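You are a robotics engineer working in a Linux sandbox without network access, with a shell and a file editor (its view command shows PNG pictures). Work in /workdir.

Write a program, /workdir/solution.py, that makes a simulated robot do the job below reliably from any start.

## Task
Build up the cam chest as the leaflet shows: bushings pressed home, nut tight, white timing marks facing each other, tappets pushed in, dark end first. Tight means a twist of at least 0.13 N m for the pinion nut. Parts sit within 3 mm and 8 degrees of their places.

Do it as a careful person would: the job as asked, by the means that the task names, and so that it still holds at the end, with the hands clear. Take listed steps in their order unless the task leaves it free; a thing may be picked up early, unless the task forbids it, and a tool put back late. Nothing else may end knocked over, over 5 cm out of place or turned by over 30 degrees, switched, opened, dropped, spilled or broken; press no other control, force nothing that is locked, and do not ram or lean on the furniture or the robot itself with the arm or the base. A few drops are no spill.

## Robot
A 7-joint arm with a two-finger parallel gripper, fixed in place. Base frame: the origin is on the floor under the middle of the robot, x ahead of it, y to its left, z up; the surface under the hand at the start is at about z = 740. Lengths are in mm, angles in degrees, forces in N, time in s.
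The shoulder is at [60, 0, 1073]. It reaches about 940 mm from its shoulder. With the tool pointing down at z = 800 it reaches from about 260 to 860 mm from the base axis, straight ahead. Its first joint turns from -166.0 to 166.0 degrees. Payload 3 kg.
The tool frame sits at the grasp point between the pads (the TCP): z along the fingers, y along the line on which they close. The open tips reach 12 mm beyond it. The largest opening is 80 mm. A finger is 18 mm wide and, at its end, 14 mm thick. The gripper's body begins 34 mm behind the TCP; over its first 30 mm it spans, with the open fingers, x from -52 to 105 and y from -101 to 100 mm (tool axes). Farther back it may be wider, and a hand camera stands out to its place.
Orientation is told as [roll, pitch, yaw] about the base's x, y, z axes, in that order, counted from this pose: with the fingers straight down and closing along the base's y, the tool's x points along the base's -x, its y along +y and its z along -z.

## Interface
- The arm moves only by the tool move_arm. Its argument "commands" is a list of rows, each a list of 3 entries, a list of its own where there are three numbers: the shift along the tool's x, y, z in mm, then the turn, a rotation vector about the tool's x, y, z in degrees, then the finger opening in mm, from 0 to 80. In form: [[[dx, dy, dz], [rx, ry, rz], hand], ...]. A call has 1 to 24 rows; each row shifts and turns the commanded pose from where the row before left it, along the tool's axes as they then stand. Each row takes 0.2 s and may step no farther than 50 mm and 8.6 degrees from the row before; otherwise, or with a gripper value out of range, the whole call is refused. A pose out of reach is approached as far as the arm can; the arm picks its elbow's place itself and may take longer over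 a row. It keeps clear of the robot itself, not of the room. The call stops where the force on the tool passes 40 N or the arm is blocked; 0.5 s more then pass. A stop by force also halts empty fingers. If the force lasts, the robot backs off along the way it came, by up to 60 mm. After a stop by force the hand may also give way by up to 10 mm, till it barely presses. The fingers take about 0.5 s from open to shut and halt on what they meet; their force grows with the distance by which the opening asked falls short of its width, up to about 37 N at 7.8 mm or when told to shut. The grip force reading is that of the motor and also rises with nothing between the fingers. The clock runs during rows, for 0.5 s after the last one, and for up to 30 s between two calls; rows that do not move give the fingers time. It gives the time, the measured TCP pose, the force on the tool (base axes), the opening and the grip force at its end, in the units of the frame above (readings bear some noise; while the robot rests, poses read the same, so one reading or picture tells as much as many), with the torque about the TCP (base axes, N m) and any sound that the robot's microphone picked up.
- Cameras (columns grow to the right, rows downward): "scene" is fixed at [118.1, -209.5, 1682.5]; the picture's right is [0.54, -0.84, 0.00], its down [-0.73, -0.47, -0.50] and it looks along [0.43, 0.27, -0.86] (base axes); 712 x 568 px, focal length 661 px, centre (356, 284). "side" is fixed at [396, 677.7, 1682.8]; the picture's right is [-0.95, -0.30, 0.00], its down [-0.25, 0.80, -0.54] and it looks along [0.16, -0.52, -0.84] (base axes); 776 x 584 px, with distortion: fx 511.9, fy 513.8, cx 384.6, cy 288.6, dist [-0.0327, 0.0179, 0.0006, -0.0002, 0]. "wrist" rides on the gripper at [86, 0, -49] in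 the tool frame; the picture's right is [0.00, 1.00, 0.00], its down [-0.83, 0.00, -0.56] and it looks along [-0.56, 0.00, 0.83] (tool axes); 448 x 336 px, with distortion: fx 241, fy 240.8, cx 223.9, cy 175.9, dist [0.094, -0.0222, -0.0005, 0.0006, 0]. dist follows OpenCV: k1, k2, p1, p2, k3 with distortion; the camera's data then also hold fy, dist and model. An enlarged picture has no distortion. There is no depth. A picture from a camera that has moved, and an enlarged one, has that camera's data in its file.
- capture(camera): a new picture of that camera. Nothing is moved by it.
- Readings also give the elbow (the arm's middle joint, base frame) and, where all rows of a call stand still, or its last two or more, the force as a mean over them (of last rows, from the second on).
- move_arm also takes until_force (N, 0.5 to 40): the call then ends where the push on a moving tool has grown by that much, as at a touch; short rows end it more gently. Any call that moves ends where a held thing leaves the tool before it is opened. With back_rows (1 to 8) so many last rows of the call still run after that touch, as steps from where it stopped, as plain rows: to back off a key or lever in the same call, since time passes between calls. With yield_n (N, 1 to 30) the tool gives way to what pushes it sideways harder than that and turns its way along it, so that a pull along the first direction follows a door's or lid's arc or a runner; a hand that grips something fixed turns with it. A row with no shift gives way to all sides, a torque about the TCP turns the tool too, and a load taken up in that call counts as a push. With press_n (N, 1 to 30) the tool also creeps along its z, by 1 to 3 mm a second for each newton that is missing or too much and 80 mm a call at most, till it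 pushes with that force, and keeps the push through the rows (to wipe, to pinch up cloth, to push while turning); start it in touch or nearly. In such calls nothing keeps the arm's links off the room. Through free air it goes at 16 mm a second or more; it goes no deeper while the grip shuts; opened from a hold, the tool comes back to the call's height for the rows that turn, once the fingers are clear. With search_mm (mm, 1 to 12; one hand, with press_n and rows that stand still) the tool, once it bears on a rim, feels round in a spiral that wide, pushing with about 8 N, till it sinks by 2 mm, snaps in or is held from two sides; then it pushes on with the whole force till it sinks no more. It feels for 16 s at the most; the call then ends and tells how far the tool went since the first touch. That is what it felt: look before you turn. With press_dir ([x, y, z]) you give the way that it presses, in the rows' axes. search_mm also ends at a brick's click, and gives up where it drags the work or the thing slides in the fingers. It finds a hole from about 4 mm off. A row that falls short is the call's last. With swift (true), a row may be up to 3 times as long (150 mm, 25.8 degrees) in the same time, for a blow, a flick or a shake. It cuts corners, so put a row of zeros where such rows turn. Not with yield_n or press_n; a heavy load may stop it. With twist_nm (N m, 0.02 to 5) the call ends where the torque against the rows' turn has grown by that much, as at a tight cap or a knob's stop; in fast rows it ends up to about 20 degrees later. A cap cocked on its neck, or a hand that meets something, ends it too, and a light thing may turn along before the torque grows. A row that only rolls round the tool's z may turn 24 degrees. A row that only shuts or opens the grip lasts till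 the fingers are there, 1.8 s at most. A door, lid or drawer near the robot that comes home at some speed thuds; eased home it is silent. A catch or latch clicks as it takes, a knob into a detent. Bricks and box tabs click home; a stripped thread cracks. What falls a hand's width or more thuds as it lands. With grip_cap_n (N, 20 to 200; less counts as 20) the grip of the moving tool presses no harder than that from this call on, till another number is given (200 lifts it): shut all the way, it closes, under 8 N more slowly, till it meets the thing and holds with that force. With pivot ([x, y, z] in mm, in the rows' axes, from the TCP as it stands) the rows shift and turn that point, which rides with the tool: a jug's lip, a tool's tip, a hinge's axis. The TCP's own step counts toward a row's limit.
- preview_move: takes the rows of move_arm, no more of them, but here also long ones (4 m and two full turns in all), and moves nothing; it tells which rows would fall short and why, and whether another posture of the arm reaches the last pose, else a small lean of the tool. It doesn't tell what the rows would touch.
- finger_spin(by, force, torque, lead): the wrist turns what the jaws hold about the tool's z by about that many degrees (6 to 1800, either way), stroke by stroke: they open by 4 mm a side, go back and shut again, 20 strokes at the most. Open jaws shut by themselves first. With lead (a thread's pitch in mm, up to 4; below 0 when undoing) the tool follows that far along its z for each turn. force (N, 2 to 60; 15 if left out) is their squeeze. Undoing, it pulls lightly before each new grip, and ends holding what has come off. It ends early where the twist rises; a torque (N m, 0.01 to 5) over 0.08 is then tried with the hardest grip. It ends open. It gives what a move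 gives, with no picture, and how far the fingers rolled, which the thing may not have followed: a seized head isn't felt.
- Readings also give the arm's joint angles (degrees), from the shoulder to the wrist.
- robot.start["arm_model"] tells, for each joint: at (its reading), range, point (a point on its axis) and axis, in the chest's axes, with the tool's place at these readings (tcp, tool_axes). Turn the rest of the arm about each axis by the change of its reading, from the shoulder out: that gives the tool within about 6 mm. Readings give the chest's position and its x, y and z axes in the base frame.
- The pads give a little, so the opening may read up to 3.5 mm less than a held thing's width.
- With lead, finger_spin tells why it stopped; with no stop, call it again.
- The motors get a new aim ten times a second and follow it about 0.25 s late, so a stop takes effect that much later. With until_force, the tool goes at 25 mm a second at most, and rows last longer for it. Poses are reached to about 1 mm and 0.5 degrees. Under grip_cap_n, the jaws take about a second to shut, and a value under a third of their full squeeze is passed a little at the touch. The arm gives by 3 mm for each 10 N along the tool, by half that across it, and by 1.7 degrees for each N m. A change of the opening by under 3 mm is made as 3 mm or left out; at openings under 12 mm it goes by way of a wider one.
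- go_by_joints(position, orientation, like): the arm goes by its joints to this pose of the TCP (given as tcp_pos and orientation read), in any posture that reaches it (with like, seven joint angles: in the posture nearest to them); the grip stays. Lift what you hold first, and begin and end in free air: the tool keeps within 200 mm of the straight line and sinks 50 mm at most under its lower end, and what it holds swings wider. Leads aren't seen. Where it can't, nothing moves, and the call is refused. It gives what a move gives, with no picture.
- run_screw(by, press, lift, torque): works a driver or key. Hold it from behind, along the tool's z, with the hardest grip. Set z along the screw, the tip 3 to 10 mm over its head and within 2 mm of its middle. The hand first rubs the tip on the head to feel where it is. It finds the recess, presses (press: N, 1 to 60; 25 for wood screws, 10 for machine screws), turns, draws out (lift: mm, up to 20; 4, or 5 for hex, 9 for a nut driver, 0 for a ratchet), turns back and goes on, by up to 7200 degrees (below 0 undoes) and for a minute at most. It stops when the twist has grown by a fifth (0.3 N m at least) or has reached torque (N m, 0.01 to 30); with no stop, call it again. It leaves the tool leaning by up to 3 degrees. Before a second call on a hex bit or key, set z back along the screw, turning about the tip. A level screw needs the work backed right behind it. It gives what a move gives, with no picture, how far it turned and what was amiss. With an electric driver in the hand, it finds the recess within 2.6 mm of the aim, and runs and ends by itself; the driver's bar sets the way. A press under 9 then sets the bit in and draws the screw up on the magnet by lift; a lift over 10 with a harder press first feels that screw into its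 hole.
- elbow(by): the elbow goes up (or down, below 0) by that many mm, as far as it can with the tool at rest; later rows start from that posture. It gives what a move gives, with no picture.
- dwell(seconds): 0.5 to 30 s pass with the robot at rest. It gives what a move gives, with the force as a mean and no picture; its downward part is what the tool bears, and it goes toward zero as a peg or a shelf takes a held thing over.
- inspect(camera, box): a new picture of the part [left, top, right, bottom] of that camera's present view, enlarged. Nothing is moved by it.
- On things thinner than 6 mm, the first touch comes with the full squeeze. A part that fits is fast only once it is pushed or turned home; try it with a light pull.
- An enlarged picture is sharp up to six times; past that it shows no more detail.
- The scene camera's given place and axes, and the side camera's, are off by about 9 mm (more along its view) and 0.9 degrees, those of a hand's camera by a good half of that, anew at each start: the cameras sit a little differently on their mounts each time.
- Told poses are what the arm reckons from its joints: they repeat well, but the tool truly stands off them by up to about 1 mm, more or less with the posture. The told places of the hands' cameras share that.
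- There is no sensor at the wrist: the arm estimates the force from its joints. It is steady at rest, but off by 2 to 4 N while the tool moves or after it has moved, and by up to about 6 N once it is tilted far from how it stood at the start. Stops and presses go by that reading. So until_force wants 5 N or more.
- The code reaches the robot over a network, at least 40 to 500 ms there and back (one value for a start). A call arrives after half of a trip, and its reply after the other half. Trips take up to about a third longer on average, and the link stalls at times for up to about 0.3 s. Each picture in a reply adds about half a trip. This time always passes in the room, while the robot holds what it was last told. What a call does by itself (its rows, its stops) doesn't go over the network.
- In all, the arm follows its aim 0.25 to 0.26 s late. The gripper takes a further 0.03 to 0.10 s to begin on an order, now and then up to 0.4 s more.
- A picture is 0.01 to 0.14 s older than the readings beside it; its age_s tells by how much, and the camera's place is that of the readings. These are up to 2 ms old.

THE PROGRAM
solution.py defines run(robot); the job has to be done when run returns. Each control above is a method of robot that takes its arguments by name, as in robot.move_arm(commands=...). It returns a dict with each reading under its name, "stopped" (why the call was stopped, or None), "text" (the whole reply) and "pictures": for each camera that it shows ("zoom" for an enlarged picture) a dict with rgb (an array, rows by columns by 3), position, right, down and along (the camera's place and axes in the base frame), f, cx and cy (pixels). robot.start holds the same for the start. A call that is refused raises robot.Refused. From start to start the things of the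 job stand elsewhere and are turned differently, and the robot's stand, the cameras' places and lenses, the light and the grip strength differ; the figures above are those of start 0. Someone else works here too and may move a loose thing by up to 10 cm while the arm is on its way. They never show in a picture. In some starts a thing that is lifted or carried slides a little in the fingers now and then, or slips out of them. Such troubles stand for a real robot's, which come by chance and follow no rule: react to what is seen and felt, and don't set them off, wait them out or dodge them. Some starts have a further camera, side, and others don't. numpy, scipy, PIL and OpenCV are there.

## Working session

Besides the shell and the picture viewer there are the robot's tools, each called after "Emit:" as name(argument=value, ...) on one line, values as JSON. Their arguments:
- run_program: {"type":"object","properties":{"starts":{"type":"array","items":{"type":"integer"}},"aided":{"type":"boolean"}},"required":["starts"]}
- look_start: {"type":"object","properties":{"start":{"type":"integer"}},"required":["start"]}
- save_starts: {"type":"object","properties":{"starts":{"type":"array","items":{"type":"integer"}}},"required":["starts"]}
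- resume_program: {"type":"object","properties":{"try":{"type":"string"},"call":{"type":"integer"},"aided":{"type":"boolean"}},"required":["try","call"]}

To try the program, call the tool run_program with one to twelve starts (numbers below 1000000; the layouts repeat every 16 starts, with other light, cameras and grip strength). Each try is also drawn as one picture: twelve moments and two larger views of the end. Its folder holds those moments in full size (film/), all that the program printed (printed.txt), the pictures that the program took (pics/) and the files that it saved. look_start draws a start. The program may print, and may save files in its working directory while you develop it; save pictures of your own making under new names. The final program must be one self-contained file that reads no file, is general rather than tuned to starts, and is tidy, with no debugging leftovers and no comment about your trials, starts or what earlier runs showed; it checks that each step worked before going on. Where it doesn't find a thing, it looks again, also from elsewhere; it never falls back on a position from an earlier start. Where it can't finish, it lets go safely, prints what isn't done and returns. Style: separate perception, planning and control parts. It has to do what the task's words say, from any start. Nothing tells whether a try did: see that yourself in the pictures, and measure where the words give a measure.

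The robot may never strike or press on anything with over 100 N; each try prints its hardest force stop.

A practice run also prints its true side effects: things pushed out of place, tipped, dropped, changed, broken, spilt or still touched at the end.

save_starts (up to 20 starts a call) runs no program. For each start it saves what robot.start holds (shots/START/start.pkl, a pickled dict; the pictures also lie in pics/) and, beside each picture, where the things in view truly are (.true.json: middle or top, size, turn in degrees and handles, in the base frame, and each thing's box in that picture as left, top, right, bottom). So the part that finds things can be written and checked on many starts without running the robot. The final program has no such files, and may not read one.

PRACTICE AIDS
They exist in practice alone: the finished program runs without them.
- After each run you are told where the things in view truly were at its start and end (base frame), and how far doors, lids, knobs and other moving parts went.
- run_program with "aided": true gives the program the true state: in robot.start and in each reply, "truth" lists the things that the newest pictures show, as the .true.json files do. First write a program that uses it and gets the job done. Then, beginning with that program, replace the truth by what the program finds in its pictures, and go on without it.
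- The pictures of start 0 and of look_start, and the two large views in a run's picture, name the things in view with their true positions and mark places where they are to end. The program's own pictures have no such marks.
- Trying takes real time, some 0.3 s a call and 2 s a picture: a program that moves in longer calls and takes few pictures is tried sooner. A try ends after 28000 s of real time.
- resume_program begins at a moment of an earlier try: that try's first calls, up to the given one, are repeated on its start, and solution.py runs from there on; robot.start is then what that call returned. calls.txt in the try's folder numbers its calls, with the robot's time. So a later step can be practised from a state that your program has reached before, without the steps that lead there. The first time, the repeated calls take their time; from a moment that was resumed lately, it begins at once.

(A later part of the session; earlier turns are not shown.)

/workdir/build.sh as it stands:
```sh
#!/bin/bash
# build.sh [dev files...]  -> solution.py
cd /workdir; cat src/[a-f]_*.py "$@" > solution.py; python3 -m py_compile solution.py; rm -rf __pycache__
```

```bash
cd /workdir && cat src/e*.py
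```

```text
# ======================================================================================
# Control
# ======================================================================================

class Mishap(Exception):
    """Something didn't go as planned."""


class Refusal(Mishap):
    """The robot refused a call, and nothing has moved."""


class Arm:
    """The robot's controls, in terms of true poses. `aim` follows the commanded pose, from which the rows count."""

    def __init__(self, robot, rig):
        self.robot, self.rig = robot, rig
        self.reading, self.lens = robot.start, robot.start["pictures"]["wrist"]
        self.aim, self.asked_opening = self.pose, 80.0

    @property
    def pose(self):
        turned = Rotation.from_euler("xyz", self.reading["orientation"], degrees=True)
        return self.rig.correction(self.joints) @ Pose(self.reading["tcp_pos"], turned.as_matrix() @ DOWN)

    @property
    def joints(self):
        return np.array(self.reading["joint angles"], float)

    @property
    def opening(self):
        return self.reading["opening"]

    def call(self, control, aim=None, **arguments):
        """Works a control that should end at some aim. False if the call was stopped."""
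        try:
            self.reading = getattr(self.robot, control)(**arguments)
        except self.robot.Refused as refusal:
            raise Refusal(f"the robot refused a move: {refusal}") from None
        self.aim = self.pose if self.reading["stopped"] or aim is None else aim.towards(self.pose, 0.25)
        return not self.reading["stopped"]

    def follow(self, goal, step, **guards):
        """Goes straight towards a pose, by rows of at most that many mm. False if it was stopped on the way."""
        start = self.aim
        count = int(max(norm(goal.p - start.p) / step, norm(turn_of(start.R.T @ goal.R)) / 6)) + 1
        for first in range(0, count, 24):
            poses = [start.towards(goal, (i + 1) / count) for i in range(first, min(count, first + 24))]
            rows = [[a.local(b.p).tolist(), turn_of(a.R.T @ b.R).tolist(), self.asked_opening]
                    for a, b in itertools.pairwise([self.aim, *poses])]
            if not self.call("move_arm", poses[-1], commands=rows, **guards):
                return False
        return True

    def line(self, goal, step=30):
        """Goes straight to a pose through free air."""
        if not self.follow(goal, step):
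            raise Mishap(f"the arm was stopped: {self.reading['stopped']}")

    def feel(self, goal, step=1.2, force=7):
        """Goes slowly towards a pose till it touches something. Gives the distance that is left."""
        way = unit(goal.p - self.aim.p)
        arrived = self.follow(goal, step, until_force=force)
        left = (goal.p - self.pose.p) @ way
        if not arrived:
            self.aim = goal.shifted(-left * way)
        return left

    def settle(self, goal):
        """Repeats an aim till the arm, which sticks a little, is at just that height."""
        for _ in range(5):
            if abs(self.pose.p[2] - goal.p[2]) > 0.45:
                self.line(goal)

    def jump(self, pose, joints):
        told = self.rig.correction(joints).inverse() @ pose
        orientation = Rotation.from_matrix(told.R @ DOWN).as_euler("xyz", degrees=True).tolist()
        if not self.call("go_by_joints", pose, position=told.p.tolist(), orientation=orientation, like=joints.tolist()):
            raise Mishap(f"the arm was stopped: {self.reading['stopped']}")

    def set_opening(self, opening):
        if opening != self.asked_opening:
            self.asked_opening = float(opening)
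            self.line(self.aim)

    def spin(self, by, torque, lead):
        """Screws on what is between the fingers. True once it holds that torque."""
        self.call("finger_spin", by=by, force=25, torque=torque, lead=lead)
        self.asked_opening = self.opening
        return "rose to the torque" in self.reading["text"]

    def zoom(self, pixel, factor):
        """An enlarged picture round that pixel of the hand camera."""
        size = vec(*self.lens["rgb"].shape[1::-1])
        half = size / 2 / factor
        middle = np.clip(pixel, half, size - half)
        reply = self.robot.inspect(camera="wrist", box=np.r_[middle - half, middle + half].tolist())
        return View(reply["pictures"]["zoom"], self.rig, self.joints, self.opening)

    def view(self, point, width):
        """A picture that shows about so many mm round a point."""
        local = (self.pose @ TOLD_CAMERA @ self.rig.mount).local(point)
        distortion = vec(*self.lens.get("dist", np.zeros(5)))
        flat = cv2.projectPoints(local[None], np.zeros(3), np.zeros(3), np.eye(3), distortion)[0].ravel()
        factor = self.lens["rgb"].shape[1] / self.lens["f"] * local[2] / width
        return self.zoom(vec(self.lens["cx"], self.lens["cy"]) + self.lens["f"] * flat, np.clip(factor, 1.15, 6))

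    def close_up(self, part):
        return self.view(part.middle, 45 + 1.7 * max(part.kind.length, 2 * part.kind.radius))

    def quarters(self):
        """The hand camera's whole view, in four enlarged pictures."""
        rows, columns = self.lens["rgb"].shape[:2]
        return [self.zoom(corner, 1.85) for corner in itertools.product((0, columns), (0, rows))]


class Worker:
    """Moves the arm about the scene."""

    def __init__(self, arm, planner):
        self.arm, self.planner, self.scene = arm, planner, planner.scene

    def travel(self, goal, load=()):
        """Goes through free air to a pose, with the elbow up."""
        route = self.planner.route(self.arm.joints, goal, round(self.arm.opening), load)
        if route is None:
            raise Mishap("there is no clear way to the next pose")
        for pose, joints in route:
            self.swing_to(pose, joints)

    def swing_to(self, pose, joints):
        """Goes straight by the joints. A way that the robot doesn't find at once is gone by halves."""
        halfway = (self.arm.joints + joints) / 2
        try:
            self.arm.jump(pose, joints)
        except Refusal:
            if np.abs(joints - halfway).max() < 10:
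                self.arm.line(pose, 10)
            else:
                self.swing_to(self.planner.kinematics.forward(halfway)[0], halfway)
                self.swing_to(pose, joints)

    def reaches(self, goal):
        try:
            self.travel(goal)
        except Mishap:
            return False
        return True

    def rise(self):
        self.arm.line(self.planner.hover(self.arm.aim))

    def approach(self, goal, step):
        """Goes to a pose just over the work: straight if it is near, else by way of free air."""
        aim = self.arm.aim
        if norm(goal.p - aim.p) > 70 or angle_between(goal.R[:, 1], aim.R[:, 1]) > 15:
            self.rise()
            self.travel(self.planner.hover(goal))
            self.arm.line(goal.raised(24))
        self.arm.line(goal, step)


class Scout(Worker):
    """Carries the camera round the bench and keeps the scene up to date. Patience: how many looks may be in vain."""

    visited, patience = (), 36

    def find_chest(self):
        for station in self.planner.lookouts():
            if self.reaches(station):
                view = self.arm.zoom((0, 0), 1)
                if pose := spot_chest(self.scene.chest.kind, view, self.scene.bench):
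                    return pose
        raise Mishap("the cam chest can't be seen")

    def calibrate_on(self, views):
        chest = self.scene.chest
        chest.pose, support = calibrate(chest.kind, chest.pose, views, self.arm.rig)
        if support < 0.5:
            raise Mishap("the cam chest can't be measured")

    def measure_chest(self):
        """Finds the chest's exact pose and the rig's errors. Gives the views that it took for this."""
        chest, rig = self.scene.chest, self.arm.rig
        chest.pose = self.find_chest()
        views, sightings = [], []
        for station in self.planner.chest_stations():
            if self.reaches(station):
                wide = self.arm.view(chest.pose @ vec(10, 0, 60), 500)
                sightings.append((wide, spot_chest(chest.kind, wide, self.scene.bench)))
                views += [self.arm.view(chest.pose @ vec(10, y, 60), 210) for y in (-60, 60)]
        chest.pose = calibrate_roughly(chest.kind, chest.pose, [sighting for sighting in sightings if sighting[1]], rig)
        self.calibrate_on(views)
        balance_white(chest.kind, chest.pose, views, rig)
        return views

    def sweep_bench(self):
        return [view for _ in filter(self.reaches, self.planner.survey_stations()) for view in self.arm.quarters()]

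    def survey(self):
        close, views = self.measure_chest(), self.sweep_bench()
        self.calibrate_on(close + views)
        self.scene.find_fixtures(views)
        self.take_stock(views)

    def look_round(self, place, wide=False):
        """Views of a place from three sides."""
        self.arm.set_opening(80)
        views = []
        for _ in itertools.islice(filter(self.reaches, self.planner.stations_round(place, 280 if wide else 220)), 3):
            views += self.arm.quarters() if wide else [self.arm.view(place, 170)]
        return views

    def take_stock(self, views, place=None, radius=0):
        """Looks for the missing parts in the views, and from close by where these leave a doubt."""
        scene = self.scene
        doubts = (part.middle for part in Finder(scene, views, place, radius).take_stock()
                  if scene.missing(part.kind) and all(norm(part.middle - visited) > 30 for visited in self.visited))
        for doubt in itertools.islice(doubts, 1 + sum(map(scene.missing, NEEDED))):
            self.visited += (doubt,)
            Finder(scene, self.look_round(doubt), doubt).take_stock()

    def ever_wider(self, place):
        """Sets of views to search, each with a place and the radius round it that is gone through thoroughly."""
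        in_chest, on_trays = self.planner.nooks()
        close = self.look_round(place)
        self.scene.recount(close)
        yield close, place, 0
        yield close, place, 80
        wide = self.look_round(place, wide=True)
        yield wide, place, 0
        yield from ((self.look_round(nook), nook, 80) for nook in in_chest)
        yield self.sweep_bench(), None, 0
        yield wide, place, 160
        on_trays.sort(key=lambda nook: norm(nook - place))
        yield from ((self.look_round(nook), nook, 60) for nook in on_trays[:4])

    def search(self, kind, place):
        """Looks for a missing part, and for any that it has knocked away, beginning at the place where it was last."""
        scene, self.visited = self.scene, ()
        lacking = {other: scene.missing(other) - (other is kind) for other in NEEDED}
        for look in self.ever_wider(place):
            self.take_stock(*look)
            if self.patience == 0 or all(scene.missing(other) <= count for other, count in lacking.items()):
                return
            self.patience -= 1

    def part_in(self, step):
        """The part that is in a step's place or nearly, if any, as seen from here or else from three other sides."""
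        part, way = Thing(step.kind, step.home), step.short + 14
        seen = self.scene.lined_up(part, way, [self.arm.close_up(part)])
        if step.is_home(seen):
            return seen
        return self.scene.lined_up(part, way, self.look_round(step.home @ (step.kind.length * EZ)))


class Fitter(Worker):
    """Handles the parts.

    `move` is the one that it works on, `hold` the part's pose in the tool's frame while it is held, and `place` where
    the part was last known to be free.
    """

    move = hold = place = None

    @property
    def held(self):
        return Thing(self.move.part.kind, self.arm.pose @ self.hold)

    def carry(self, goal):
        """Carries the held part to 25 mm over a pose. Gives how far its leading end has moved in the fingers."""
        arm, before, tool = self.arm, self.hold, goal.raised(25) @ self.hold.inverse()
        load = [self.hold @ solid.skin(10) for solid in self.move.part.kind.solids]
        outset, *stops = self.planner.low_way(arm.joints, arm.aim, tool, round(arm.opening), load)
        arm.line(outset)
        if self.check_hold() < 2:
            for stop in stops:
                self.travel(stop, load)
            arm.line(tool)
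            self.check_hold()
        return norm(self.hold.p - before.p)

    def look_at(self, part):
        view = self.arm.close_up(part)
        if self.scene.showing(part, [view]) and not self.scene.still_there(part, [view]):
            raise Mishap(f"the {part.kind.name} isn't where it was")
        return view

    def gauge(self, tool, opening):
        """Feels for a shim's top with the fingertips. Gives the pose in which they clasp it, but not its rest."""
        arm = self.arm
        arm.set_opening(18)
        arm.line(tool.raised(7), 6)
        if not 2 < arm.feel(tool.raised(-3), 0.7, 6) < 8:
            raise Mishap("the shim can't be felt")
        top = arm.pose.p[2] - tool.p[2]
        arm.line(tool.raised(top + 4), 3)
        arm.set_opening(opening)
        return tool.raised(top - 2)

    def pick(self, move):
        """Takes a part, after a last look at it from above and from close by."""
        arm, part, grip = self.arm, move.part, move.grip
        self.move, self.place = move, part.middle
        self.travel(self.planner.hover(move.standoff))
        arm.set_opening(grip.opening)
        above = self.look_at(part)
        arm.line(move.standoff)
        seen = self.scene.refit(part, [above, self.look_at(part)])
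        tool = move.tool.shifted(seen.pose @ grip.point - part.pose @ grip.point)
        is_fine = part.kind is SHIM and move.bite < 1 and abs(seen.pose.axis[2]) > 0.999 and not grip.skew
        if is_fine:
            tool = self.gauge(tool, grip.opening)
        if arm.feel(tool, 3) > 2 and arm.feel(tool) > 2:
            raise Mishap(f"the fingers met something on the way to the {part.kind.name}")
        if is_fine:
            arm.settle(tool)
        arm.set_opening(0)
        if abs(arm.opening - grip.width) > 3.5 + abs(grip.skew) / 6:
            raise Mishap(f"the fingers shut to {arm.opening} mm on the {part.kind.name}")
        self.move, self.hold = replace(move, part=seen, tool=tool), grip.clamped(arm.pose.inverse() @ seen.pose)
        arm.line(arm.aim.raised(22), 6)

    def drag(self, move):
        """Slides a part along with the shut fingertips, which bear on it by the give of the arm."""
        arm, part = self.arm, move.part
        self.move, self.place = move, part.middle
        self.travel(self.planner.hover(move.tool))
        self.look_at(part)
        arm.set_opening(0)
        arm.line(move.tool.raised(60))
        if arm.feel(move.tool.raised(6), 4) > 2 or arm.feel(move.tool.raised(-16)) > 19:
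            raise Mishap(f"the fingers met something on the way to the {part.kind.name}")
        arm.line(arm.aim.raised(-2))
        start = arm.aim
        for shift in move.way:
            self.place = part.middle + shift
            if arm.feel(start.shifted(shift), 3, 20) > 4:
                break
        arm.line(arm.aim.raised(22), 6)
        self.rise()

    def has_slipped(self):
        """Whether the fingers have shut on nothing. The part is then to be looked for under them."""
        if self.hold and self.arm.opening < self.move.grip.width / 2:
            self.hold, self.place = None, vec(*self.held.middle[:2], self.scene.bench + 20)
        return self.hold is None

    def check_hold(self):
        """Sees how the part sits in the fingers now. Gives how far its leading end has moved in them."""
        if self.has_slipped():
            raise Mishap(f"the {self.move.part.kind.name} slipped out of the fingers")
        before, view = self.hold, self.arm.close_up(self.held)
        screens = self.scene.screens() + self.scene.parts_solids()
        self.hold = sight_in_hand(self.held.kind, before, self.move.grip.point, view, screens)
        return norm(self.hold.p - before.p)

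    def release(self):
        self.place, self.hold = self.held.middle, None
        self.arm.set_opening(self.move.grip.opening)
        self.arm.line(self.arm.aim.shifted(-24 * self.arm.aim.axis), 8)

    def put_down(self, target):
        """Sets the held part down at a pose on the bench or on a tray."""
        if not any(self.carry(target) < 2 for _ in range(3)):
            raise Mishap(f"the {self.held.kind.name} sits badly in the fingers")
        self.arm.feel(target @ self.hold.inverse())
        self.release()
        self.rise()

    def back_out(self):
        """After a mishap, ends with the hand empty and high. A part that is still held is put aside,
        and failing that it is lowered onto whatever is under it."""
        arm = self.arm
        for attempt in range(4):
            try:
                arm.line(arm.aim)
                if self.has_slipped():
                    arm.set_opening(max(arm.asked_opening, min(80, arm.opening + 6)))
                elif attempt > 1:
                    arm.feel(arm.aim.raised(self.scene.bench - arm.aim.p[2]), 3)
                    self.release()
                arm.line(arm.aim.raised(24), 8)
                if self.hold:
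                    tool = self.move.part.pose @ self.move.grip.clamped(self.hold).inverse()
                    self.put_down(self.planner.resting_place(replace(self.move, tool=tool)))
                self.rise()
                return
            except Mishap as mishap:
                print(f"While backing out, {mishap}")
        raise Mishap("the hand can't get clear")

    def offer(self, step):
        """Brings the held part to the mouth of its place. Gives the goal that it is lined up with."""
        obstacles = Obstacles(self.scene.solids())
        for _ in range(4):
            goal = self.planner.best_goal(step, self.hold, self.move.grip, obstacles, (0, 1.5, 3))
            if goal is None:
                break
            mouth = step.mouth(goal)
            if self.carry(mouth) < 2:
                tool = mouth @ self.hold.inverse()
                if self.arm.feel(tool, 5, 10) > 5 and self.arm.feel(tool) > 5:
                    raise Mishap(f"something is in the {step.kind.name}'s way")
                return goal
        raise Mishap(f"the {step.kind.name} sits badly in the fingers")

    def ease_in(self, goal):
        """Slides the held part along its axis to a goal. Where it catches, it is eased off and tried a little aside."""
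        left = self.arm.feel(goal @ self.hold.inverse())
        for nudge in NUDGES:
            if left < 1.5 or self.has_slipped():
                return
            tool = goal @ nudge @ self.hold.inverse()
            self.arm.line(tool.shifted((left + 2) * goal.axis), 1.5)
            left = self.arm.feel(tool)

    def slide_in(self, step):
        for _ in range(3):
            goal = self.offer(step)
            mouth = self.arm.aim
            self.ease_in(goal)
            self.check_hold()
            if goal.local(self.held.pose.p)[2] < 3:
                return
            self.arm.line(mouth, 4)
        raise Mishap(f"the {step.kind.name} doesn't go in")

    def press_bushing(self, step):
        """Presses on the flange with the tips of the fingers."""
        arm = self.arm
        top = self.planner.upright(step.home @ ((BUSHING.length + FINGER_TIP) * EZ), 12, arm.aim)
        arm.set_opening(12)
        for force in (30, 36):
            self.approach(top.raised(12), 4)
            arm.feel(top.raised(-17), 1.25, force)
            if arm.pose.p[2] < top.p[2] + 1.5 and "snap" in arm.reading.get("heard", ""):
                return
        if arm.pose.p[2] > top.p[2] + 1.5:
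            raise Mishap("the bushing doesn't go home")

    def tighten_nut(self, step):
        """Spins the nut down its thread, with the fingers following it, till it is tight."""
        arm, opening = self.arm, GRIPS[NUT][0].opening
        seated = self.planner.upright(step.home @ ((FINGER_TIP + 6) * EZ), opening, arm.aim)
        if self.hold:
            self.place, self.hold = step.home.p, None
            arm.spin(720, NUT_TORQUE, NUT_LEAD)
        else:
            arm.set_opening(opening)
            self.approach(seated.raised(24), 8)
        stops = 0
        for _ in range(8):
            arm.feel(Pose(seated.p, swing(arm.aim.axis, -EZ) @ arm.aim.R))
            stops = stops + 1 if arm.spin(900, NUT_TORQUE, 0.1) else 0
            if stops == 2:
                return
        raise Mishap("the nut doesn't get tight")

    def push_tappet(self, step):
        """Pushes on the tappet's end with the side of the shut fingers till it meets its cam."""
        arm, out = self.arm, step.home.axis
        end = hand_down(step.home @ ((TAPPET.length + 9) * EZ) + 6 * EZ, heading(-out))
        start = end.shifted((step.short + 16) * out)
        self.approach(start.raised(24), 15)
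        arm.set_opening(0)
        if arm.feel(start, 4) < 3:
            for _ in range(2):
                arm.feel(end.shifted(-6 * out), 2, 8)
            arm.line(arm.aim.shifted(14 * out))

    FINISHES = {BUSHING: press_bushing, NUT: tighten_nut, TAPPET: push_tappet}

    def finish(self, step):
        """Drives home a part that doesn't drop into its place."""
        if step.kind in self.FINISHES:
            self.FINISHES[step.kind](self, step)
        self.rise()

    def carry_out(self, step, move):
        if isinstance(move, Drag):
            self.drag(move)
        elif move.final:
            self.pick(move)
            self.slide_in(step)
            if step.kind is not NUT:
                self.release()
            self.finish(step)
        else:
            self.pick(move)
            self.put_down(move.target)

    def manages(self, action, step, *arguments):
        """Whether an action went through. If it didn't, the hand backs out."""
        try:
            action(step, *arguments)
            return True
        except Mishap as mishap:
            print(f"{step.name}: {mishap}")
            self.back_out()
            return False
```

```bash
cd /workdir && tail -3 solution.py | cut -c1-120 && cat /tmp/f0.txt | cut -c1-150 && cat src/f*.py && cat dev/sum.sh
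```

```text
    except Exception: traceback.print_exc(file=sys.stdout)
    a=_S['arm']; print('real %.0f cpu %.0f clock %.0f'%(time.time()-t,time.process_time(),a.reading['clock']))
    pickle.dump(dict(log=_LOG,ev=_EV,mount=(a.rig.mount.p,a.rig.mount.R),white=a.rig.white,offsets=a.rig.offsets),open('
s/013_start0 L0 leaf 0/0(0.72) tapp 0/-0(0.56) shim 0/0(0.74) gear 0/-0(0.64) bush 0/-0(0.64) worm 0/0(0.54) 8 55s
/013_start15 L15 leaf 0/0(0.71) tapp 0/0(0.52) shim 0/0(0.67) gear 0/-0(0.70) bush 0/-0(0.51) worm 0/-0(0.50) 8 55s
s/013_start5 L5 leaf 0/-0(0.66) tapp 0/0(0.50) shim 0/0(0.63) gear 0/-0(0.77) bush 0/-0(0.47) worm 0/0(0.48) 8 61s
/014_start10 L10 leaf 0/0(0.72) tapp 0/-0(0.55) shim 0/0(0.72) gear 0/0(0.70) bush 0/0(0.53) worm 0/0(0.55) 8 59s


# ======================================================================================
# The job
# ======================================================================================

BENCH_GUESS = 740.0
MOVES_PER_STEP = 12


def see_home(step, finished, scout, fitter):
    """Whether a step's part is home. One that is only partly in is driven on, or else counted as loose again."""
    seen = scout.part_in(step)
    finished = finished or step.kind not in fitter.FINISHES
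    for _ in range(3):
        if seen and step.kind in fitter.FINISHES and not (finished and step.is_home(seen)):
            finished = fitter.manages(fitter.finish, step)
            seen = scout.part_in(step)
    if finished and step.is_home(seen):
        return True
    if seen and step.kind in (NUT, TAPPET):
        raise Mishap(f"the {step.name} is stuck")
    if seen:
        scout.scene.loose.append(seen)
    return False


def plan_afresh(step, scout):
    """A move for a step, after a new look at all the parts that could serve for it."""
    scene, kind = scout.scene, step.kind
    for part in scene.loose_ones(kind):
        scene.forget(part)
        scout.search(kind, part.middle)
    if scene.missing(kind):
        scout.search(kind, step.home.p + 40 * EZ)
    if move := scout.planner.plan(step):
        return move
    raise Mishap(f"no {kind.name} can be {'reached' if scene.loose_ones(kind) else 'found'}")


def do_step(step, scout, fitter):
    scene, planner = scout.scene, scout.planner
    planner.tried.clear()
    for _ in range(MOVES_PER_STEP):
        move = planner.plan(step) or plan_afresh(step, scout)
        missing = scene.missing(move.part.kind)
        scene.forget(move.part)
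        finished = fitter.manages(fitter.carry_out, step, move)
        if move.final and norm((fitter.place - step.home.p)[:2]) < 90 and see_home(step, finished, scout, fitter):
            scene.fitted.append(Thing(step.kind, step.home))
            return
        planner.tried.append(move.tool)
        if scene.missing(move.part.kind) > missing:
            scout.search(move.part.kind, fitter.place)
    raise Mishap(f"the {step.name} has been tried too often")


def run(robot):
    kinematics, scene = Kinematics(robot.start), Scene(guess_chest(robot.start["pictures"]["scene"], BENCH_GUESS))
    arm, planner = Arm(robot, Rig(kinematics)), Planner(kinematics, scene)
    scout, fitter = Scout(arm, planner), Fitter(arm, planner)
    try:
        scout.survey()
        for step in leaflet_steps(scene.chest.pose):
            do_step(step, scout, fitter)
        print("The cam chest is built up.")
    except Mishap as mishap:
        undone = [step.name for step in leaflet_steps(scene.chest.pose)[len(scene.fitted):]]
        print(f"Stopped, as {mishap}. Not done: {', '.join(undone)}.")
#!/bin/bash
# mishaps of runs
for r in /workdir/runs/$1*; do echo "== $(basename $r) $(tail -1 $r/out.txt)"; grep -nv "^ \|^STEP\|^FINISHED\|^real" $r/out.txt | cut -c1-${2:-130}; grep -n "HOME False" $r/out.txt | cut -c1-130; done
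```

Emit:
run_program(starts=[77,78,88,89,90,91,92,93,94,95], aided=false)

```text
start 77: the program ran to its end; ended at 1156 s after 659 calls; force stops 0; side effects: none; picture: runs/021_start77/film.png
truly, at the start (base frame, mm): red cam gear middle [440.0, 86.0, 776.0], turned -97.0 degrees; yellow cam gear middle [772.0, 245.0, 776.0], turned -155.0 degrees; green cam gear middle [419.0, 417.0, 776.0], turned 147.0 degrees; blue cam gear middle [480.0, -66.0, 763.0], turned 138.0 degrees; oil pump worm middle [390.0, -325.0, 755.0], turned -4.0 degrees; pinion gear middle [712.0, -123.0, 745.0], turned -86.0 degrees; tappet middle [543.0, -240.0, 768.0], turned -90.0 degrees; brass shim middle [616.0, -236.0, 757.0], turned -90.0 degrees; tappet middle [543.0, -286.0, 768.0], turned -90.0 degrees; brass shim middle [616.0, -282.0, 757.0], turned -90.0 degrees; tappet middle [543.0, -332.0, 768.0], turned -90.0 degrees; brass shim middle [616.0, -328.0, 757.0], turned -90.0 degrees; tappet middle [543.0, -378.0, 768.0], turned -90.0 degrees; brass shim middle [616.0, -374.0, 757.0], turned -90.0 degrees; bronze bushing middle [416.0, 171.0, 750.0], turned 165.0 degrees; bronze bushing middle [599.0, 445.0, 750.0], turned -4.0 degrees
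truly, at the end (base frame, mm): red cam gear middle [602.0, 49.0, 807.0], turned -90.0 degrees; yellow cam gear middle [580.0, -2.0, 807.0], turned -90.0 degrees; green cam gear middle [580.0, -58.0, 807.0], turned -90.0 degrees; blue cam gear middle [602.0, -109.0, 807.0], turned -91.0 degrees; oil pump worm middle [621.0, -10.0, 795.0], turned 143.0 degrees; pinion gear middle [622.0, -10.0, 816.0], turned -90.0 degrees; tappet middle [561.0, 66.0, 797.0], turned -113.0 degrees; brass shim middle [602.0, 49.0, 823.0], turned -68.0 degrees; tappet middle [540.0, 14.0, 797.0], turned -113.0 degrees; brass shim middle [580.0, -3.0, 823.0], turned 130.0 degrees; tappet middle [540.0, -75.0, 797.0], turned -67.0 degrees; brass shim middle [581.0, -58.0, 823.0], turned -1.0 degrees; tappet middle [561.0, -126.0, 797.0], turned -68.0 degrees; brass shim middle [602.0, -109.0, 823.0], turned 19.0 degrees; bronze bushing middle [601.0, 49.0, 778.0], turned 137.0 degrees; bronze bushing middle [580.0, -58.0, 778.0], turned -105.0 degrees

start 78: the program ran to its end; ended at 1071 s after 615 calls; force stops 0; side effects: none; picture: runs/021_start78/film.png
truly, at the start (base frame, mm): red cam gear middle [695.0, 256.0, 763.0], turned -27.0 degrees; yellow cam gear middle [433.0, 383.0, 776.0], turned 139.0 degrees; green cam gear middle [459.0, 79.0, 776.0], turned -171.0 degrees; blue cam gear middle [466.0, -52.0, 763.0], turned 163.0 degrees; oil pump worm middle [724.0, 114.0, 755.0], turned 81.0 degrees; pinion gear middle [833.0, -219.0, 745.0], turned 125.0 degrees; tappet middle [488.0, -176.0, 768.0], turned -73.0 degrees; brass shim middle [611.0, -119.0, 757.0], turned -88.0 degrees; tappet middle [501.0, -220.0, 768.0], turned -73.0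 degrees; brass shim middle [613.0, -165.0, 757.0], turned -88.0 degrees; tappet middle [515.0, -264.0, 768.0], turned -73.0 degrees; brass shim middle [614.0, -211.0, 757.0], turned -88.0 degrees; tappet middle [528.0, -308.0, 768.0], turned -73.0 degrees; brass shim middle [616.0, -257.0, 757.0], turned -88.0 degrees; bronze bushing middle [583.0, 524.0, 750.0], turned -116.0 degrees; bronze bushing middle [445.0, 147.0, 750.0], turned -64.0 degrees
truly, at the end (base frame, mm): red cam gear middle [602.0, 149.0, 807.0], turned -90.0 degrees; yellow cam gear middle [580.0, 98.0, 807.0], turned -91.0 degrees; green cam gear middle [580.0, 42.0, 807.0], turned -89.0 degrees; blue cam gear middle [602.0, -9.0, 807.0], turned -89.0 degrees; oil pump worm middle [621.0, 91.0, 795.0], turned -139.0 degrees; pinion gear middle [621.0, 90.0, 816.0], turned -91.0 degrees; tappet middle [561.0, 166.0, 797.0], turned -113.0 degrees; brass shim middle [601.0, 149.0, 823.0], turned -79.0 degrees; tappet middle [540.0, 114.0, 797.0], turned -113.0 degrees; brass shim middle [580.0, 98.0, 823.0], turned -51.0 degrees; tappet middle [540.0, 25.0, 797.0], turned -68.0 degrees; brass shim middle [580.0, 42.0, 823.0], turned 1.0 degrees; tappet middle [561.0, -26.0, 797.0], turned -68.0 degrees; brass shim middle [601.0, -9.0, 823.0], turned 20.0 degrees; bronze bushing middle [580.0, 42.0, 778.0], turned -16.0 degrees; bronze bushing middle [601.0, 149.0, 778.0], turned 106.0 degrees

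start 88: the program ran to its end; ended at 1076 s after 614 calls; force stops 0; side effects: none; picture: runs/021_start88/film.png
truly, at the start (base frame, mm): red cam gear middle [620.0, 175.0, 781.0], turned -50.0 degrees; yellow cam gear middle [712.0, 228.0, 776.0], turned -167.0 degrees; green cam gear middle [409.0, 213.0, 776.0], turned 146.0 degrees; blue cam gear middle [367.0, 84.0, 776.0], turned 47.0 degrees; oil pump worm middle [410.0, -293.0, 755.0], turned -163.0 degrees; pinion gear middle [728.0, -273.0, 745.0], turned 54.0 degrees; tappet middle [535.0, -236.0, 768.0], turned -90.0 degrees; brass shim middle [608.0, -219.0, 757.0], turned -90.0 degrees; tappet middle [535.0, -282.0, 768.0], turned -90.0 degrees; brass shim middle [608.0, -265.0, 757.0], turned -90.0 degrees; tappet middle [535.0, -328.0, 768.0], turned -90.0 degrees; brass shim middle [608.0, -311.0, 757.0], turned -90.0 degrees; tappet middle [535.0, -374.0, 768.0], turned -90.0 degrees; brass shim middle [608.0, -357.0, 757.0], turned -90.0 degrees; bronze bushing middle [519.0, 437.0, 750.0], turned 84.0 degrees; bronze bushing middle [800.0, 297.0, 750.0], turned -83.0 degrees
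truly, at the end (base frame, mm): red cam gear middle [602.0, 49.0, 807.0], turned -88.0 degrees; yellow cam gear middle [580.0, -2.0, 807.0], turned -89.0 degrees; green cam gear middle [580.0, -58.0, 807.0], turned -91.0 degrees; blue cam gear middle [602.0, -109.0, 807.0], turned -90.0 degrees; oil pump worm middle [621.0, -9.0, 795.0], turned -23.0 degrees; pinion gear middle [622.0, -10.0, 816.0], turned -90.0 degrees; tappet middle [561.0, 66.0, 797.0], turned -113.0 degrees; brass shim middle [602.0, 49.0, 823.0], turned -79.0 degrees; tappet middle [540.0, 15.0, 797.0], turned -113.0 degrees; brass shim middle [580.0, -2.0, 823.0], turned 131.0 degrees; tappet middle [540.0, -74.0, 797.0], turned -68.0 degrees; brass shim middle [580.0, -58.0, 823.0], turned -1.0 degrees; tappet middle [561.0, -126.0, 797.0], turned -68.0 degrees; brass shim middle [602.0, -110.0, 823.0], turned 20.0 degrees; bronze bushing middle [580.0, -2.0, 778.0], turned 159.0 degrees; bronze bushing middle [601.0, -109.0, 778.0], turned 142.0 degrees

start 89: the program ran to its end; ended at 921 s after 561 calls; force stops 0; side effects: none; picture: runs/021_start89/film.png
truly, at the start (base frame, mm): red cam gear middle [655.0, 32.0, 772.0], turned 151.0 degrees; yellow cam gear middle [477.0, 64.0, 763.0], turned 97.0 degrees; green cam gear middle [734.0, 142.0, 776.0], turned 139.0 degrees; blue cam gear middle [404.0, 94.0, 776.0], turned 103.0 degrees; oil pump worm middle [429.0, -243.0, 755.0], turned -17.0 degrees; pinion gear middle [698.0, -311.0, 753.0], turned 148.0 degrees; tappet middle [543.0, -311.0, 768.0], turned -91.0 degrees; brass shim middle [616.0, -336.0, 757.0], turned -90.0 degrees; tappet middle [542.0, -357.0, 768.0], turned -91.0 degrees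; brass shim middle [616.0, -382.0, 757.0], turned -90.0 degrees; tappet middle [540.0, -403.0, 768.0], turned -91.0 degrees; brass shim middle [616.0, -428.0, 757.0], turned -90.0 degrees; tappet middle [539.0, -449.0, 768.0], turned -91.0 degrees; brass shim middle [616.0, -474.0, 757.0], turned -90.0 degrees; bronze bushing middle [568.0, 293.0, 750.0], turned -9.0 degrees; bronze bushing middle [697.0, 244.0, 758.0], turned 75.0 degrees
truly, at the end (base frame, mm): red cam gear middle [602.0, -51.0, 807.0], turned -91.0 degrees; yellow cam gear middle [580.0, -102.0, 807.0], turned -90.0 degrees; green cam gear middle [580.0, -158.0, 807.0], turned -92.0 degrees; blue cam gear middle [602.0, -209.0, 807.0], turned -87.0 degrees; oil pump worm middle [621.0, -109.0, 795.0], turned 124.0 degrees; pinion gear middle [622.0, -110.0, 816.0], turned -90.0 degrees; tappet middle [540.0, -174.0, 797.0], turned -68.0 degrees; brass shim middle [602.0, -51.0, 823.0], turned -100.0 degrees; tappet middle [561.0, -34.0, 797.0], turned -112.0 degrees; brass shim middle [580.0, -102.0, 823.0], turned 131.0 degrees; tappet middle [539.0, -86.0, 797.0], turned -112.0 degrees; brass shim middle [581.0, -158.0, 823.0], turned -1.0 degrees; tappet middle [561.0, -226.0, 797.0], turned -67.0 degrees; brass shim middle [602.0, -209.0, 823.0], turned 20.0 degrees; bronze bushing middle [601.0, -51.0, 778.0], turned 20.0 degrees; bronze bushing middle [580.0, -158.0, 778.0], turned -75.0 degrees

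start 90: the program ran to its end; ended at 1294 s after 635 calls; force stops 0; side effects: none; picture: runs/021_start90/film.png
truly, at the start (base frame, mm): red cam gear middle [476.0, 79.0, 776.0], turned 164.0 degrees; yellow cam gear middle [693.0, 139.0, 763.0], turned 121.0 degrees; green cam gear middle [350.0, 120.0, 776.0], turned 98.0 degrees; blue cam gear middle [594.0, 440.0, 776.0], turned 40.0 degrees; oil pump worm middle [398.0, -354.0, 755.0], turned 123.0 degrees; pinion gear middle [787.0, -314.0, 745.0], turned 80.0 degrees; tappet middle [452.0, -129.0, 768.0], turned -78.0 degrees; brass shim middle [595.0, -234.0, 757.0], turned -103.0 degrees; tappet middle [462.0, -174.0, 768.0], turned -78.0 degrees; brass shim middle [585.0, -278.0, 757.0], turned -103.0 degrees; tappet middle [472.0, -219.0, 768.0], turned -78.0 degrees; brass shim middle [575.0, -323.0, 757.0], turned -103.0 degrees; tappet middle [481.0, -264.0, 768.0], turned -78.0 degrees; brass shim middle [564.0, -368.0, 757.0], turned -103.0 degrees; bronze bushing middle [697.0, 241.0, 750.0], turned 126.0 degrees; bronze bushing middle [465.0, 272.0, 750.0], turned 19.0 degrees
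truly, at the end (base frame, mm): red cam gear middle [602.0, 49.0, 807.0], turned -90.0 degrees; yellow cam gear middle [580.0, -2.0, 807.0], turned -90.0 degrees; green cam gear middle [580.0, -58.0, 807.0], turned -90.0 degrees; blue cam gear middle [602.0, -109.0, 807.0], turned -91.0 degrees; oil pump worm middle [621.0, -9.0, 795.0], turned -156.0 degrees; pinion gear middle [621.0, -10.0, 816.0], turned -90.0 degrees; tappet middle [561.0, 66.0, 797.0], turned -113.0 degrees; brass shim middle [602.0, 50.0, 823.0], turned -80.0 degrees; tappet middle [540.0, 15.0, 797.0], turned -113.0 degrees; brass shim middle [581.0, -2.0, 823.0], turned 131.0 degrees; tappet middle [540.0, -75.0, 797.0], turned -68.0 degrees; brass shim middle [580.0, -58.0, 823.0], turned 0.0 degrees; tappet middle [561.0, -126.0, 797.0], turned -68.0 degrees; brass shim middle [602.0, -110.0, 823.0], turned 20.0 degrees; bronze bushing middle [601.0, -109.0, 778.0], turned 16.0 degrees; bronze bushing middle [601.0, 49.0, 778.0], turned 160.0 degrees

start 91: the program ran to its end; ended at 1220 s after 665 calls; force stops 0; side effects: none; picture: runs/021_start91/film.png
truly, at the start (base frame, mm): red cam gear middle [544.0, 194.0, 774.0], turned 166.0 degrees; yellow cam gear middle [487.0, 322.0, 776.0], turned 81.0 degrees; green cam gear middle [359.0, 60.0, 776.0], turned -67.0 degrees; blue cam gear middle [460.0, -49.0, 776.0], turned -150.0 degrees; oil pump worm middle [710.0, -131.0, 753.0], turned -25.0 degrees; pinion gear middle [828.0, -355.0, 745.0], turned -84.0 degrees; tappet middle [416.0, -198.0, 768.0], turned -77.0 degrees; brass shim middle [607.0, -161.0, 757.0], turned -106.0 degrees; tappet middle [427.0, -243.0, 768.0], turned -77.0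 degrees; brass shim middle [594.0, -205.0, 757.0], turned -106.0 degrees; tappet middle [437.0, -288.0, 768.0], turned -77.0 degrees; brass shim middle [582.0, -249.0, 757.0], turned -106.0 degrees; tappet middle [448.0, -333.0, 768.0], turned -77.0 degrees; brass shim middle [569.0, -294.0, 757.0], turned -106.0 degrees; bronze bushing middle [536.0, 495.0, 750.0], turned -65.0 degrees; bronze bushing middle [856.0, 213.0, 750.0], turned -150.0 degrees
truly, at the end (base frame, mm): red cam gear middle [602.0, 99.0, 807.0], turned -89.0 degrees; yellow cam gear middle [580.0, 48.0, 807.0], turned -91.0 degrees; green cam gear middle [580.0, -8.0, 807.0], turned -88.0 degrees; blue cam gear middle [602.0, -59.0, 807.0], turned -90.0 degrees; oil pump worm middle [621.0, 41.0, 795.0], turned 48.0 degrees; pinion gear middle [621.0, 40.0, 816.0], turned -91.0 degrees; tappet middle [561.0, 116.0, 797.0], turned -113.0 degrees; brass shim middle [602.0, 99.0, 823.0], turned -100.0 degrees; tappet middle [540.0, 64.0, 797.0], turned -113.0 degrees; brass shim middle [580.0, 47.0, 823.0], turned 130.0 degrees; tappet middle [540.0, -25.0, 797.0], turned -67.0 degrees; brass shim middle [580.0, -8.0, 823.0], turned -1.0 degrees; tappet middle [561.0, -76.0, 797.0], turned -68.0 degrees; brass shim middle [601.0, -59.0, 823.0], turned 20.0 degrees; bronze bushing middle [601.0, 99.0, 778.0], turned -49.0 degrees; bronze bushing middle [601.0, -59.0, 778.0], turned -104.0 degrees

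start 92: the program ran to its end; ended at 1108 s after 593 calls; force stops 0; side effects: none; picture: runs/021_start92/film.png
truly, at the start (base frame, mm): red cam gear middle [484.0, 76.0, 776.0], turned -37.0 degrees; yellow cam gear middle [431.0, 280.0, 776.0], turned -10.0 degrees; green cam gear middle [718.0, 208.0, 776.0], turned -101.0 degrees; blue cam gear middle [454.0, -170.0, 776.0], turned 86.0 degrees; oil pump worm middle [464.0, -10.0, 755.0], turned 19.0 degrees; pinion gear middle [418.0, -351.0, 745.0], turned 4.0 degrees; tappet middle [518.0, -256.0, 768.0], turned -90.0 degrees; brass shim middle [600.0, -277.0, 757.0], turned -87.0 degrees; tappet middle [518.0, -302.0, 768.0], turned -90.0 degrees; brass shim middle [602.0, -323.0, 757.0], turned -87.0 degrees; tappet middle [519.0, -348.0, 768.0], turned -90.0 degrees; brass shim middle [604.0, -368.0, 757.0], turned -87.0 degrees; tappet middle [519.0, -394.0, 768.0], turned -90.0 degrees; brass shim middle [607.0, -414.0, 757.0], turned -87.0 degrees; bronze bushing middle [460.0, 167.0, 750.0], turned -125.0 degrees; bronze bushing middle [693.0, 120.0, 750.0], turned 10.0 degrees
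truly, at the end (base frame, mm): red cam gear middle [602.0, -1.0, 807.0], turned -88.0 degrees; yellow cam gear middle [580.0, -52.0, 807.0], turned -90.0 degrees; green cam gear middle [580.0, -108.0, 807.0], turned -91.0 degrees; blue cam gear middle [602.0, -159.0, 807.0], turned -91.0 degrees; oil pump worm middle [621.0, -59.0, 795.0], turned 129.0 degrees; pinion gear middle [621.0, -60.0, 816.0], turned -90.0 degrees; tappet middle [561.0, 16.0, 797.0], turned -112.0 degrees; brass shim middle [602.0, -1.0, 823.0], turned -99.0 degrees; tappet middle [540.0, -36.0, 797.0], turned -113.0 degrees; brass shim middle [580.0, -52.0, 823.0], turned 130.0 degrees; tappet middle [540.0, -125.0, 797.0], turned -67.0 degrees; brass shim middle [580.0, -107.0, 823.0], turned -1.0 degrees; tappet middle [561.0, -176.0, 797.0], turned -68.0 degrees; brass shim middle [601.0, -159.0, 823.0], turned 19.0 degrees; bronze bushing middle [601.0, -1.0, 778.0], turned 52.0 degrees; bronze bushing middle [580.0, -108.0, 778.0], turned -69.0 degrees

start 93: the program ran to its end; ended at 2813 s after 1922 calls; force stops 0; side effects: none; picture: runs/021_start93/film.png
truly, at the start (base frame, mm): red cam gear middle [440.0, 86.0, 776.0], turned -97.0 degrees; yellow cam gear middle [772.0, 245.0, 776.0], turned -155.0 degrees; green cam gear middle [419.0, 417.0, 776.0], turned 147.0 degrees; blue cam gear middle [480.0, -66.0, 763.0], turned 138.0 degrees; oil pump worm middle [390.0, -325.0, 755.0], turned -4.0 degrees; pinion gear middle [712.0, -123.0, 745.0], turned -86.0 degrees; tappet middle [543.0, -240.0, 768.0], turned -90.0 degrees; brass shim middle [616.0, -236.0, 757.0], turned -90.0 degrees; tappet middle [543.0, -286.0, 768.0], turned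 -90.0 degrees; brass shim middle [616.0, -282.0, 757.0], turned -90.0 degrees; tappet middle [543.0, -332.0, 768.0], turned -90.0 degrees; brass shim middle [616.0, -328.0, 757.0], turned -90.0 degrees; tappet middle [543.0, -378.0, 768.0], turned -90.0 degrees; brass shim middle [616.0, -374.0, 757.0], turned -90.0 degrees; bronze bushing middle [416.0, 171.0, 750.0], turned 165.0 degrees; bronze bushing middle [599.0, 445.0, 750.0], turned -4.0 degrees
truly, at the end (base frame, mm): red cam gear middle [602.0, 49.0, 807.0], turned -91.0 degrees; yellow cam gear middle [580.0, -2.0, 807.0], turned -90.0 degrees; green cam gear middle [580.0, -58.0, 807.0], turned -93.0 degrees; blue cam gear middle [602.0, -109.0, 807.0], turned -89.0 degrees; oil pump worm middle [621.0, -9.0, 795.0], turned -32.0 degrees; pinion gear middle [622.0, -10.0, 816.0], turned -91.0 degrees; tappet middle [561.0, 66.0, 797.0], turned -113.0 degrees; brass shim middle [602.0, 50.0, 823.0], turned -74.0 degrees; tappet middle [540.0, 15.0, 797.0], turned -113.0 degrees; brass shim middle [581.0, -2.0, 823.0], turned -50.0 degrees; tappet middle [540.0, -75.0, 797.0], turned -68.0 degrees; brass shim middle [581.0, -58.0, 823.0], turned 0.0 degrees; tappet middle [561.0, -126.0, 797.0], turned -67.0 degrees; brass shim middle [602.0, -110.0, 823.0], turned 30.0 degrees; bronze bushing middle [580.0, -58.0, 778.0], turned 72.0 degrees; bronze bushing middle [580.0, -2.0, 778.0], turned 79.0 degrees

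start 94: the program ran to its end; ended at 1028 s after 593 calls; force stops 0; side effects: none; picture: runs/021_start94/film.png
truly, at the start (base frame, mm): red cam gear middle [695.0, 256.0, 763.0], turned -27.0 degrees; yellow cam gear middle [433.0, 383.0, 776.0], turned 139.0 degrees; green cam gear middle [459.0, 79.0, 776.0], turned -171.0 degrees; blue cam gear middle [466.0, -52.0, 763.0], turned 163.0 degrees; oil pump worm middle [724.0, 114.0, 755.0], turned 81.0 degrees; pinion gear middle [833.0, -219.0, 745.0], turned 125.0 degrees; tappet middle [488.0, -176.0, 768.0], turned -73.0 degrees; brass shim middle [611.0, -119.0, 757.0], turned -88.0 degrees; tappet middle [501.0, -220.0, 768.0], turned -73.0 degrees; brass shim middle [613.0, -165.0, 757.0], turned -88.0 degrees; tappet middle [515.0, -264.0, 768.0], turned -73.0 degrees; brass shim middle [614.0, -211.0, 757.0], turned -88.0 degrees; tappet middle [528.0, -308.0, 768.0], turned -73.0 degrees; brass shim middle [616.0, -257.0, 757.0], turned -88.0 degrees; bronze bushing middle [583.0, 524.0, 750.0], turned -116.0 degrees; bronze bushing middle [445.0, 147.0, 750.0], turned -64.0 degrees
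truly, at the end (base frame, mm): red cam gear middle [602.0, 149.0, 807.0], turned -90.0 degrees; yellow cam gear middle [580.0, 98.0, 807.0], turned -90.0 degrees; green cam gear middle [580.0, 42.0, 807.0], turned -90.0 degrees; blue cam gear middle [602.0, -9.0, 807.0], turned -89.0 degrees; oil pump worm middle [621.0, 90.0, 795.0], turned -128.0 degrees; pinion gear middle [621.0, 90.0, 816.0], turned -90.0 degrees; tappet middle [561.0, 166.0, 797.0], turned -113.0 degrees; brass shim middle [601.0, 150.0, 823.0], turned -80.0 degrees; tappet middle [540.0, 114.0, 797.0], turned -113.0 degrees; brass shim middle [581.0, 97.0, 823.0], turned -50.0 degrees; tappet middle [540.0, 25.0, 797.0], turned -68.0 degrees; brass shim middle [580.0, 42.0, 823.0], turned 1.0 degrees; tappet middle [561.0, -26.0, 797.0], turned -68.0 degrees; brass shim middle [602.0, -9.0, 823.0], turned 20.0 degrees; bronze bushing middle [580.0, 42.0, 778.0], turned 164.0 degrees; bronze bushing middle [601.0, 149.0, 778.0], turned 104.0 degrees

start 95: the program ran to its end; ended at 1290 s after 655 calls; force stops 0; side effects: none; picture: runs/021_start95/film.png
truly, at the start (base frame, mm): red cam gear middle [745.0, 252.0, 776.0], turned -110.0 degrees; yellow cam gear middle [586.0, 440.0, 776.0], turned 56.0 degrees; green cam gear middle [684.0, 184.0, 763.0], turned 167.0 degrees; blue cam gear middle [458.0, 428.0, 776.0], turned -162.0 degrees; oil pump worm middle [714.0, -437.0, 753.0], turned 174.0 degrees; pinion gear middle [719.0, -346.0, 753.0], turned 34.0 degrees; tappet middle [497.0, -271.0, 768.0], turned -101.0 degrees; brass shim middle [602.0, -252.0, 757.0], turned -86.0 degrees; tappet middle [488.0, -316.0, 768.0], turned -101.0 degrees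; brass shim middle [604.0, -298.0, 757.0], turned -86.0 degrees; tappet middle [479.0, -361.0, 768.0], turned -101.0 degrees; brass shim middle [607.0, -344.0, 757.0], turned -86.0 degrees; tappet middle [470.0, -407.0, 768.0], turned -101.0 degrees; brass shim middle [610.0, -390.0, 757.0], turned -86.0 degrees; bronze bushing middle [580.0, 349.0, 758.0], turned -6.0 degrees; bronze bushing middle [387.0, 134.0, 750.0], turned 111.0 degrees
truly, at the end (base frame, mm): red cam gear middle [602.0, 49.0, 807.0], turned -89.0 degrees; yellow cam gear middle [580.0, -2.0, 807.0], turned -90.0 degrees; green cam gear middle [580.0, -58.0, 807.0], turned -90.0 degrees; blue cam gear middle [602.0, -109.0, 807.0], turned -91.0 degrees; oil pump worm middle [622.0, -9.0, 795.0], turned -106.0 degrees; pinion gear middle [621.0, -9.0, 816.0], turned -90.0 degrees; tappet middle [561.0, 66.0, 797.0], turned -112.0 degrees; brass shim middle [602.0, 50.0, 823.0], turned -100.0 degrees; tappet middle [540.0, 14.0, 797.0], turned -113.0 degrees; brass shim middle [580.0, -3.0, 823.0], turned -50.0 degrees; tappet middle [540.0, -75.0, 797.0], turned -67.0 degrees; brass shim middle [580.0, -58.0, 823.0], turned -1.0 degrees; tappet middle [561.0, -126.0, 797.0], turned -68.0 degrees; brass shim middle [602.0, -110.0, 823.0], turned 20.0 degrees; bronze bushing middle [580.0, -58.0, 778.0], turned -141.0 degrees; bronze bushing middle [601.0, 49.0, 778.0], turned -121.0 degrees
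```

```bash
cd /workdir && ./build.sh && cp -r src dev/bak/src_ctx10a && dev/sum.sh 021 140; cat /tmp/f0.txt | awk '{print}' | grep -v "leaf [01]/.*tapp [01]/.*shim [01]/.*gear [01]/.*bush [01]/.*worm [01]/.* 8 " | cut -c1-150; wc -l /tmp/f0.txt
```

```text
== 021_start77 real 1791 cpu 191 clock 1156
32:red bushing: the bushing isn't where it was
567:green tappet: the tappet isn't where it was
643:The cam chest is built up.
== 021_start78 real 1710 cpu 169 clock 1071
600:The cam chest is built up.
== 021_start88 real 1731 cpu 178 clock 1075
599:The cam chest is built up.
== 021_start89 real 1639 cpu 189 clock 921
546:The cam chest is built up.
== 021_start90 real 1943 cpu 220 clock 1293
63:yellow bushing: the arm was stopped: stopped in row 2: the held thing left the tool; the commanded pose is now the measured one
625:The cam chest is built up.
== 021_start91 real 1840 cpu 202 clock 1219
358:green cam gear: the green cam gear isn't where it was
651:The cam chest is built up.
== 021_start92 real 1711 cpu 172 clock 1107
36:red bushing: the arm was stopped: stopped in row 4: the held thing left the tool; the commanded pose is now the measured one
130:blue bushing: the bushing isn't where it was
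580:The cam chest is built up.
== 021_start93 real 3696 cpu 254 clock 2813
32:red bushing: the bushing isn't where it was
171:red bushing: the bushing doesn't go in
279:red bushing: the bushing sits badly in the fingers
392:red bushing: the bushing sits badly in the fingers
425:red bushing: the arm was stopped: the held thing left the tool; the commanded pose is now the measured one
564:red bushing: the bushing doesn't go in
1426:green cam gear: the green cam gear doesn't go in
1550:red shim: the arm was stopped: the held thing left the tool; the commanded pose is now the measured one
1908:The cam chest is built up.
1555:  HOME False shim [296] [-0.02 -0.04 12.39] [ 0. -0. -0.] 0.21
1560:  HOME False shim [297, 298, 299] [ 0.03 -0.1  10.7 ] [ 0.1  0.  -0. ] 0.23
1628:  HOME False shim [313] [-0.07  0.22 11.53] [-0.2 -0.1 -0. ] 0.37
== 021_start94 real 1788 cpu 217 clock 1028
574:The cam chest is built up.
510:  HOME False tappet [194] [-0.01  0.    0.69] [-0. -0.  0.] 0.33
== 021_start95 real 1908 cpu 201 clock 1290
150:REFUSED the robot refused a move: it found no way there; nothing moved [ 24.  17.   8. 138.  28.  42.  33.] [  17.   10.   24.  146.  12
641:The cam chest is built up.
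/016_start56 L8 leaf 0/0(0.66) tapp 0/0(0.59) shim 0/-0(0.58) gear 0/0(0.61) bush 0/0(0.56) worm 0/-0(0.56) 7 59s
27 /tmp/f0.txt
```

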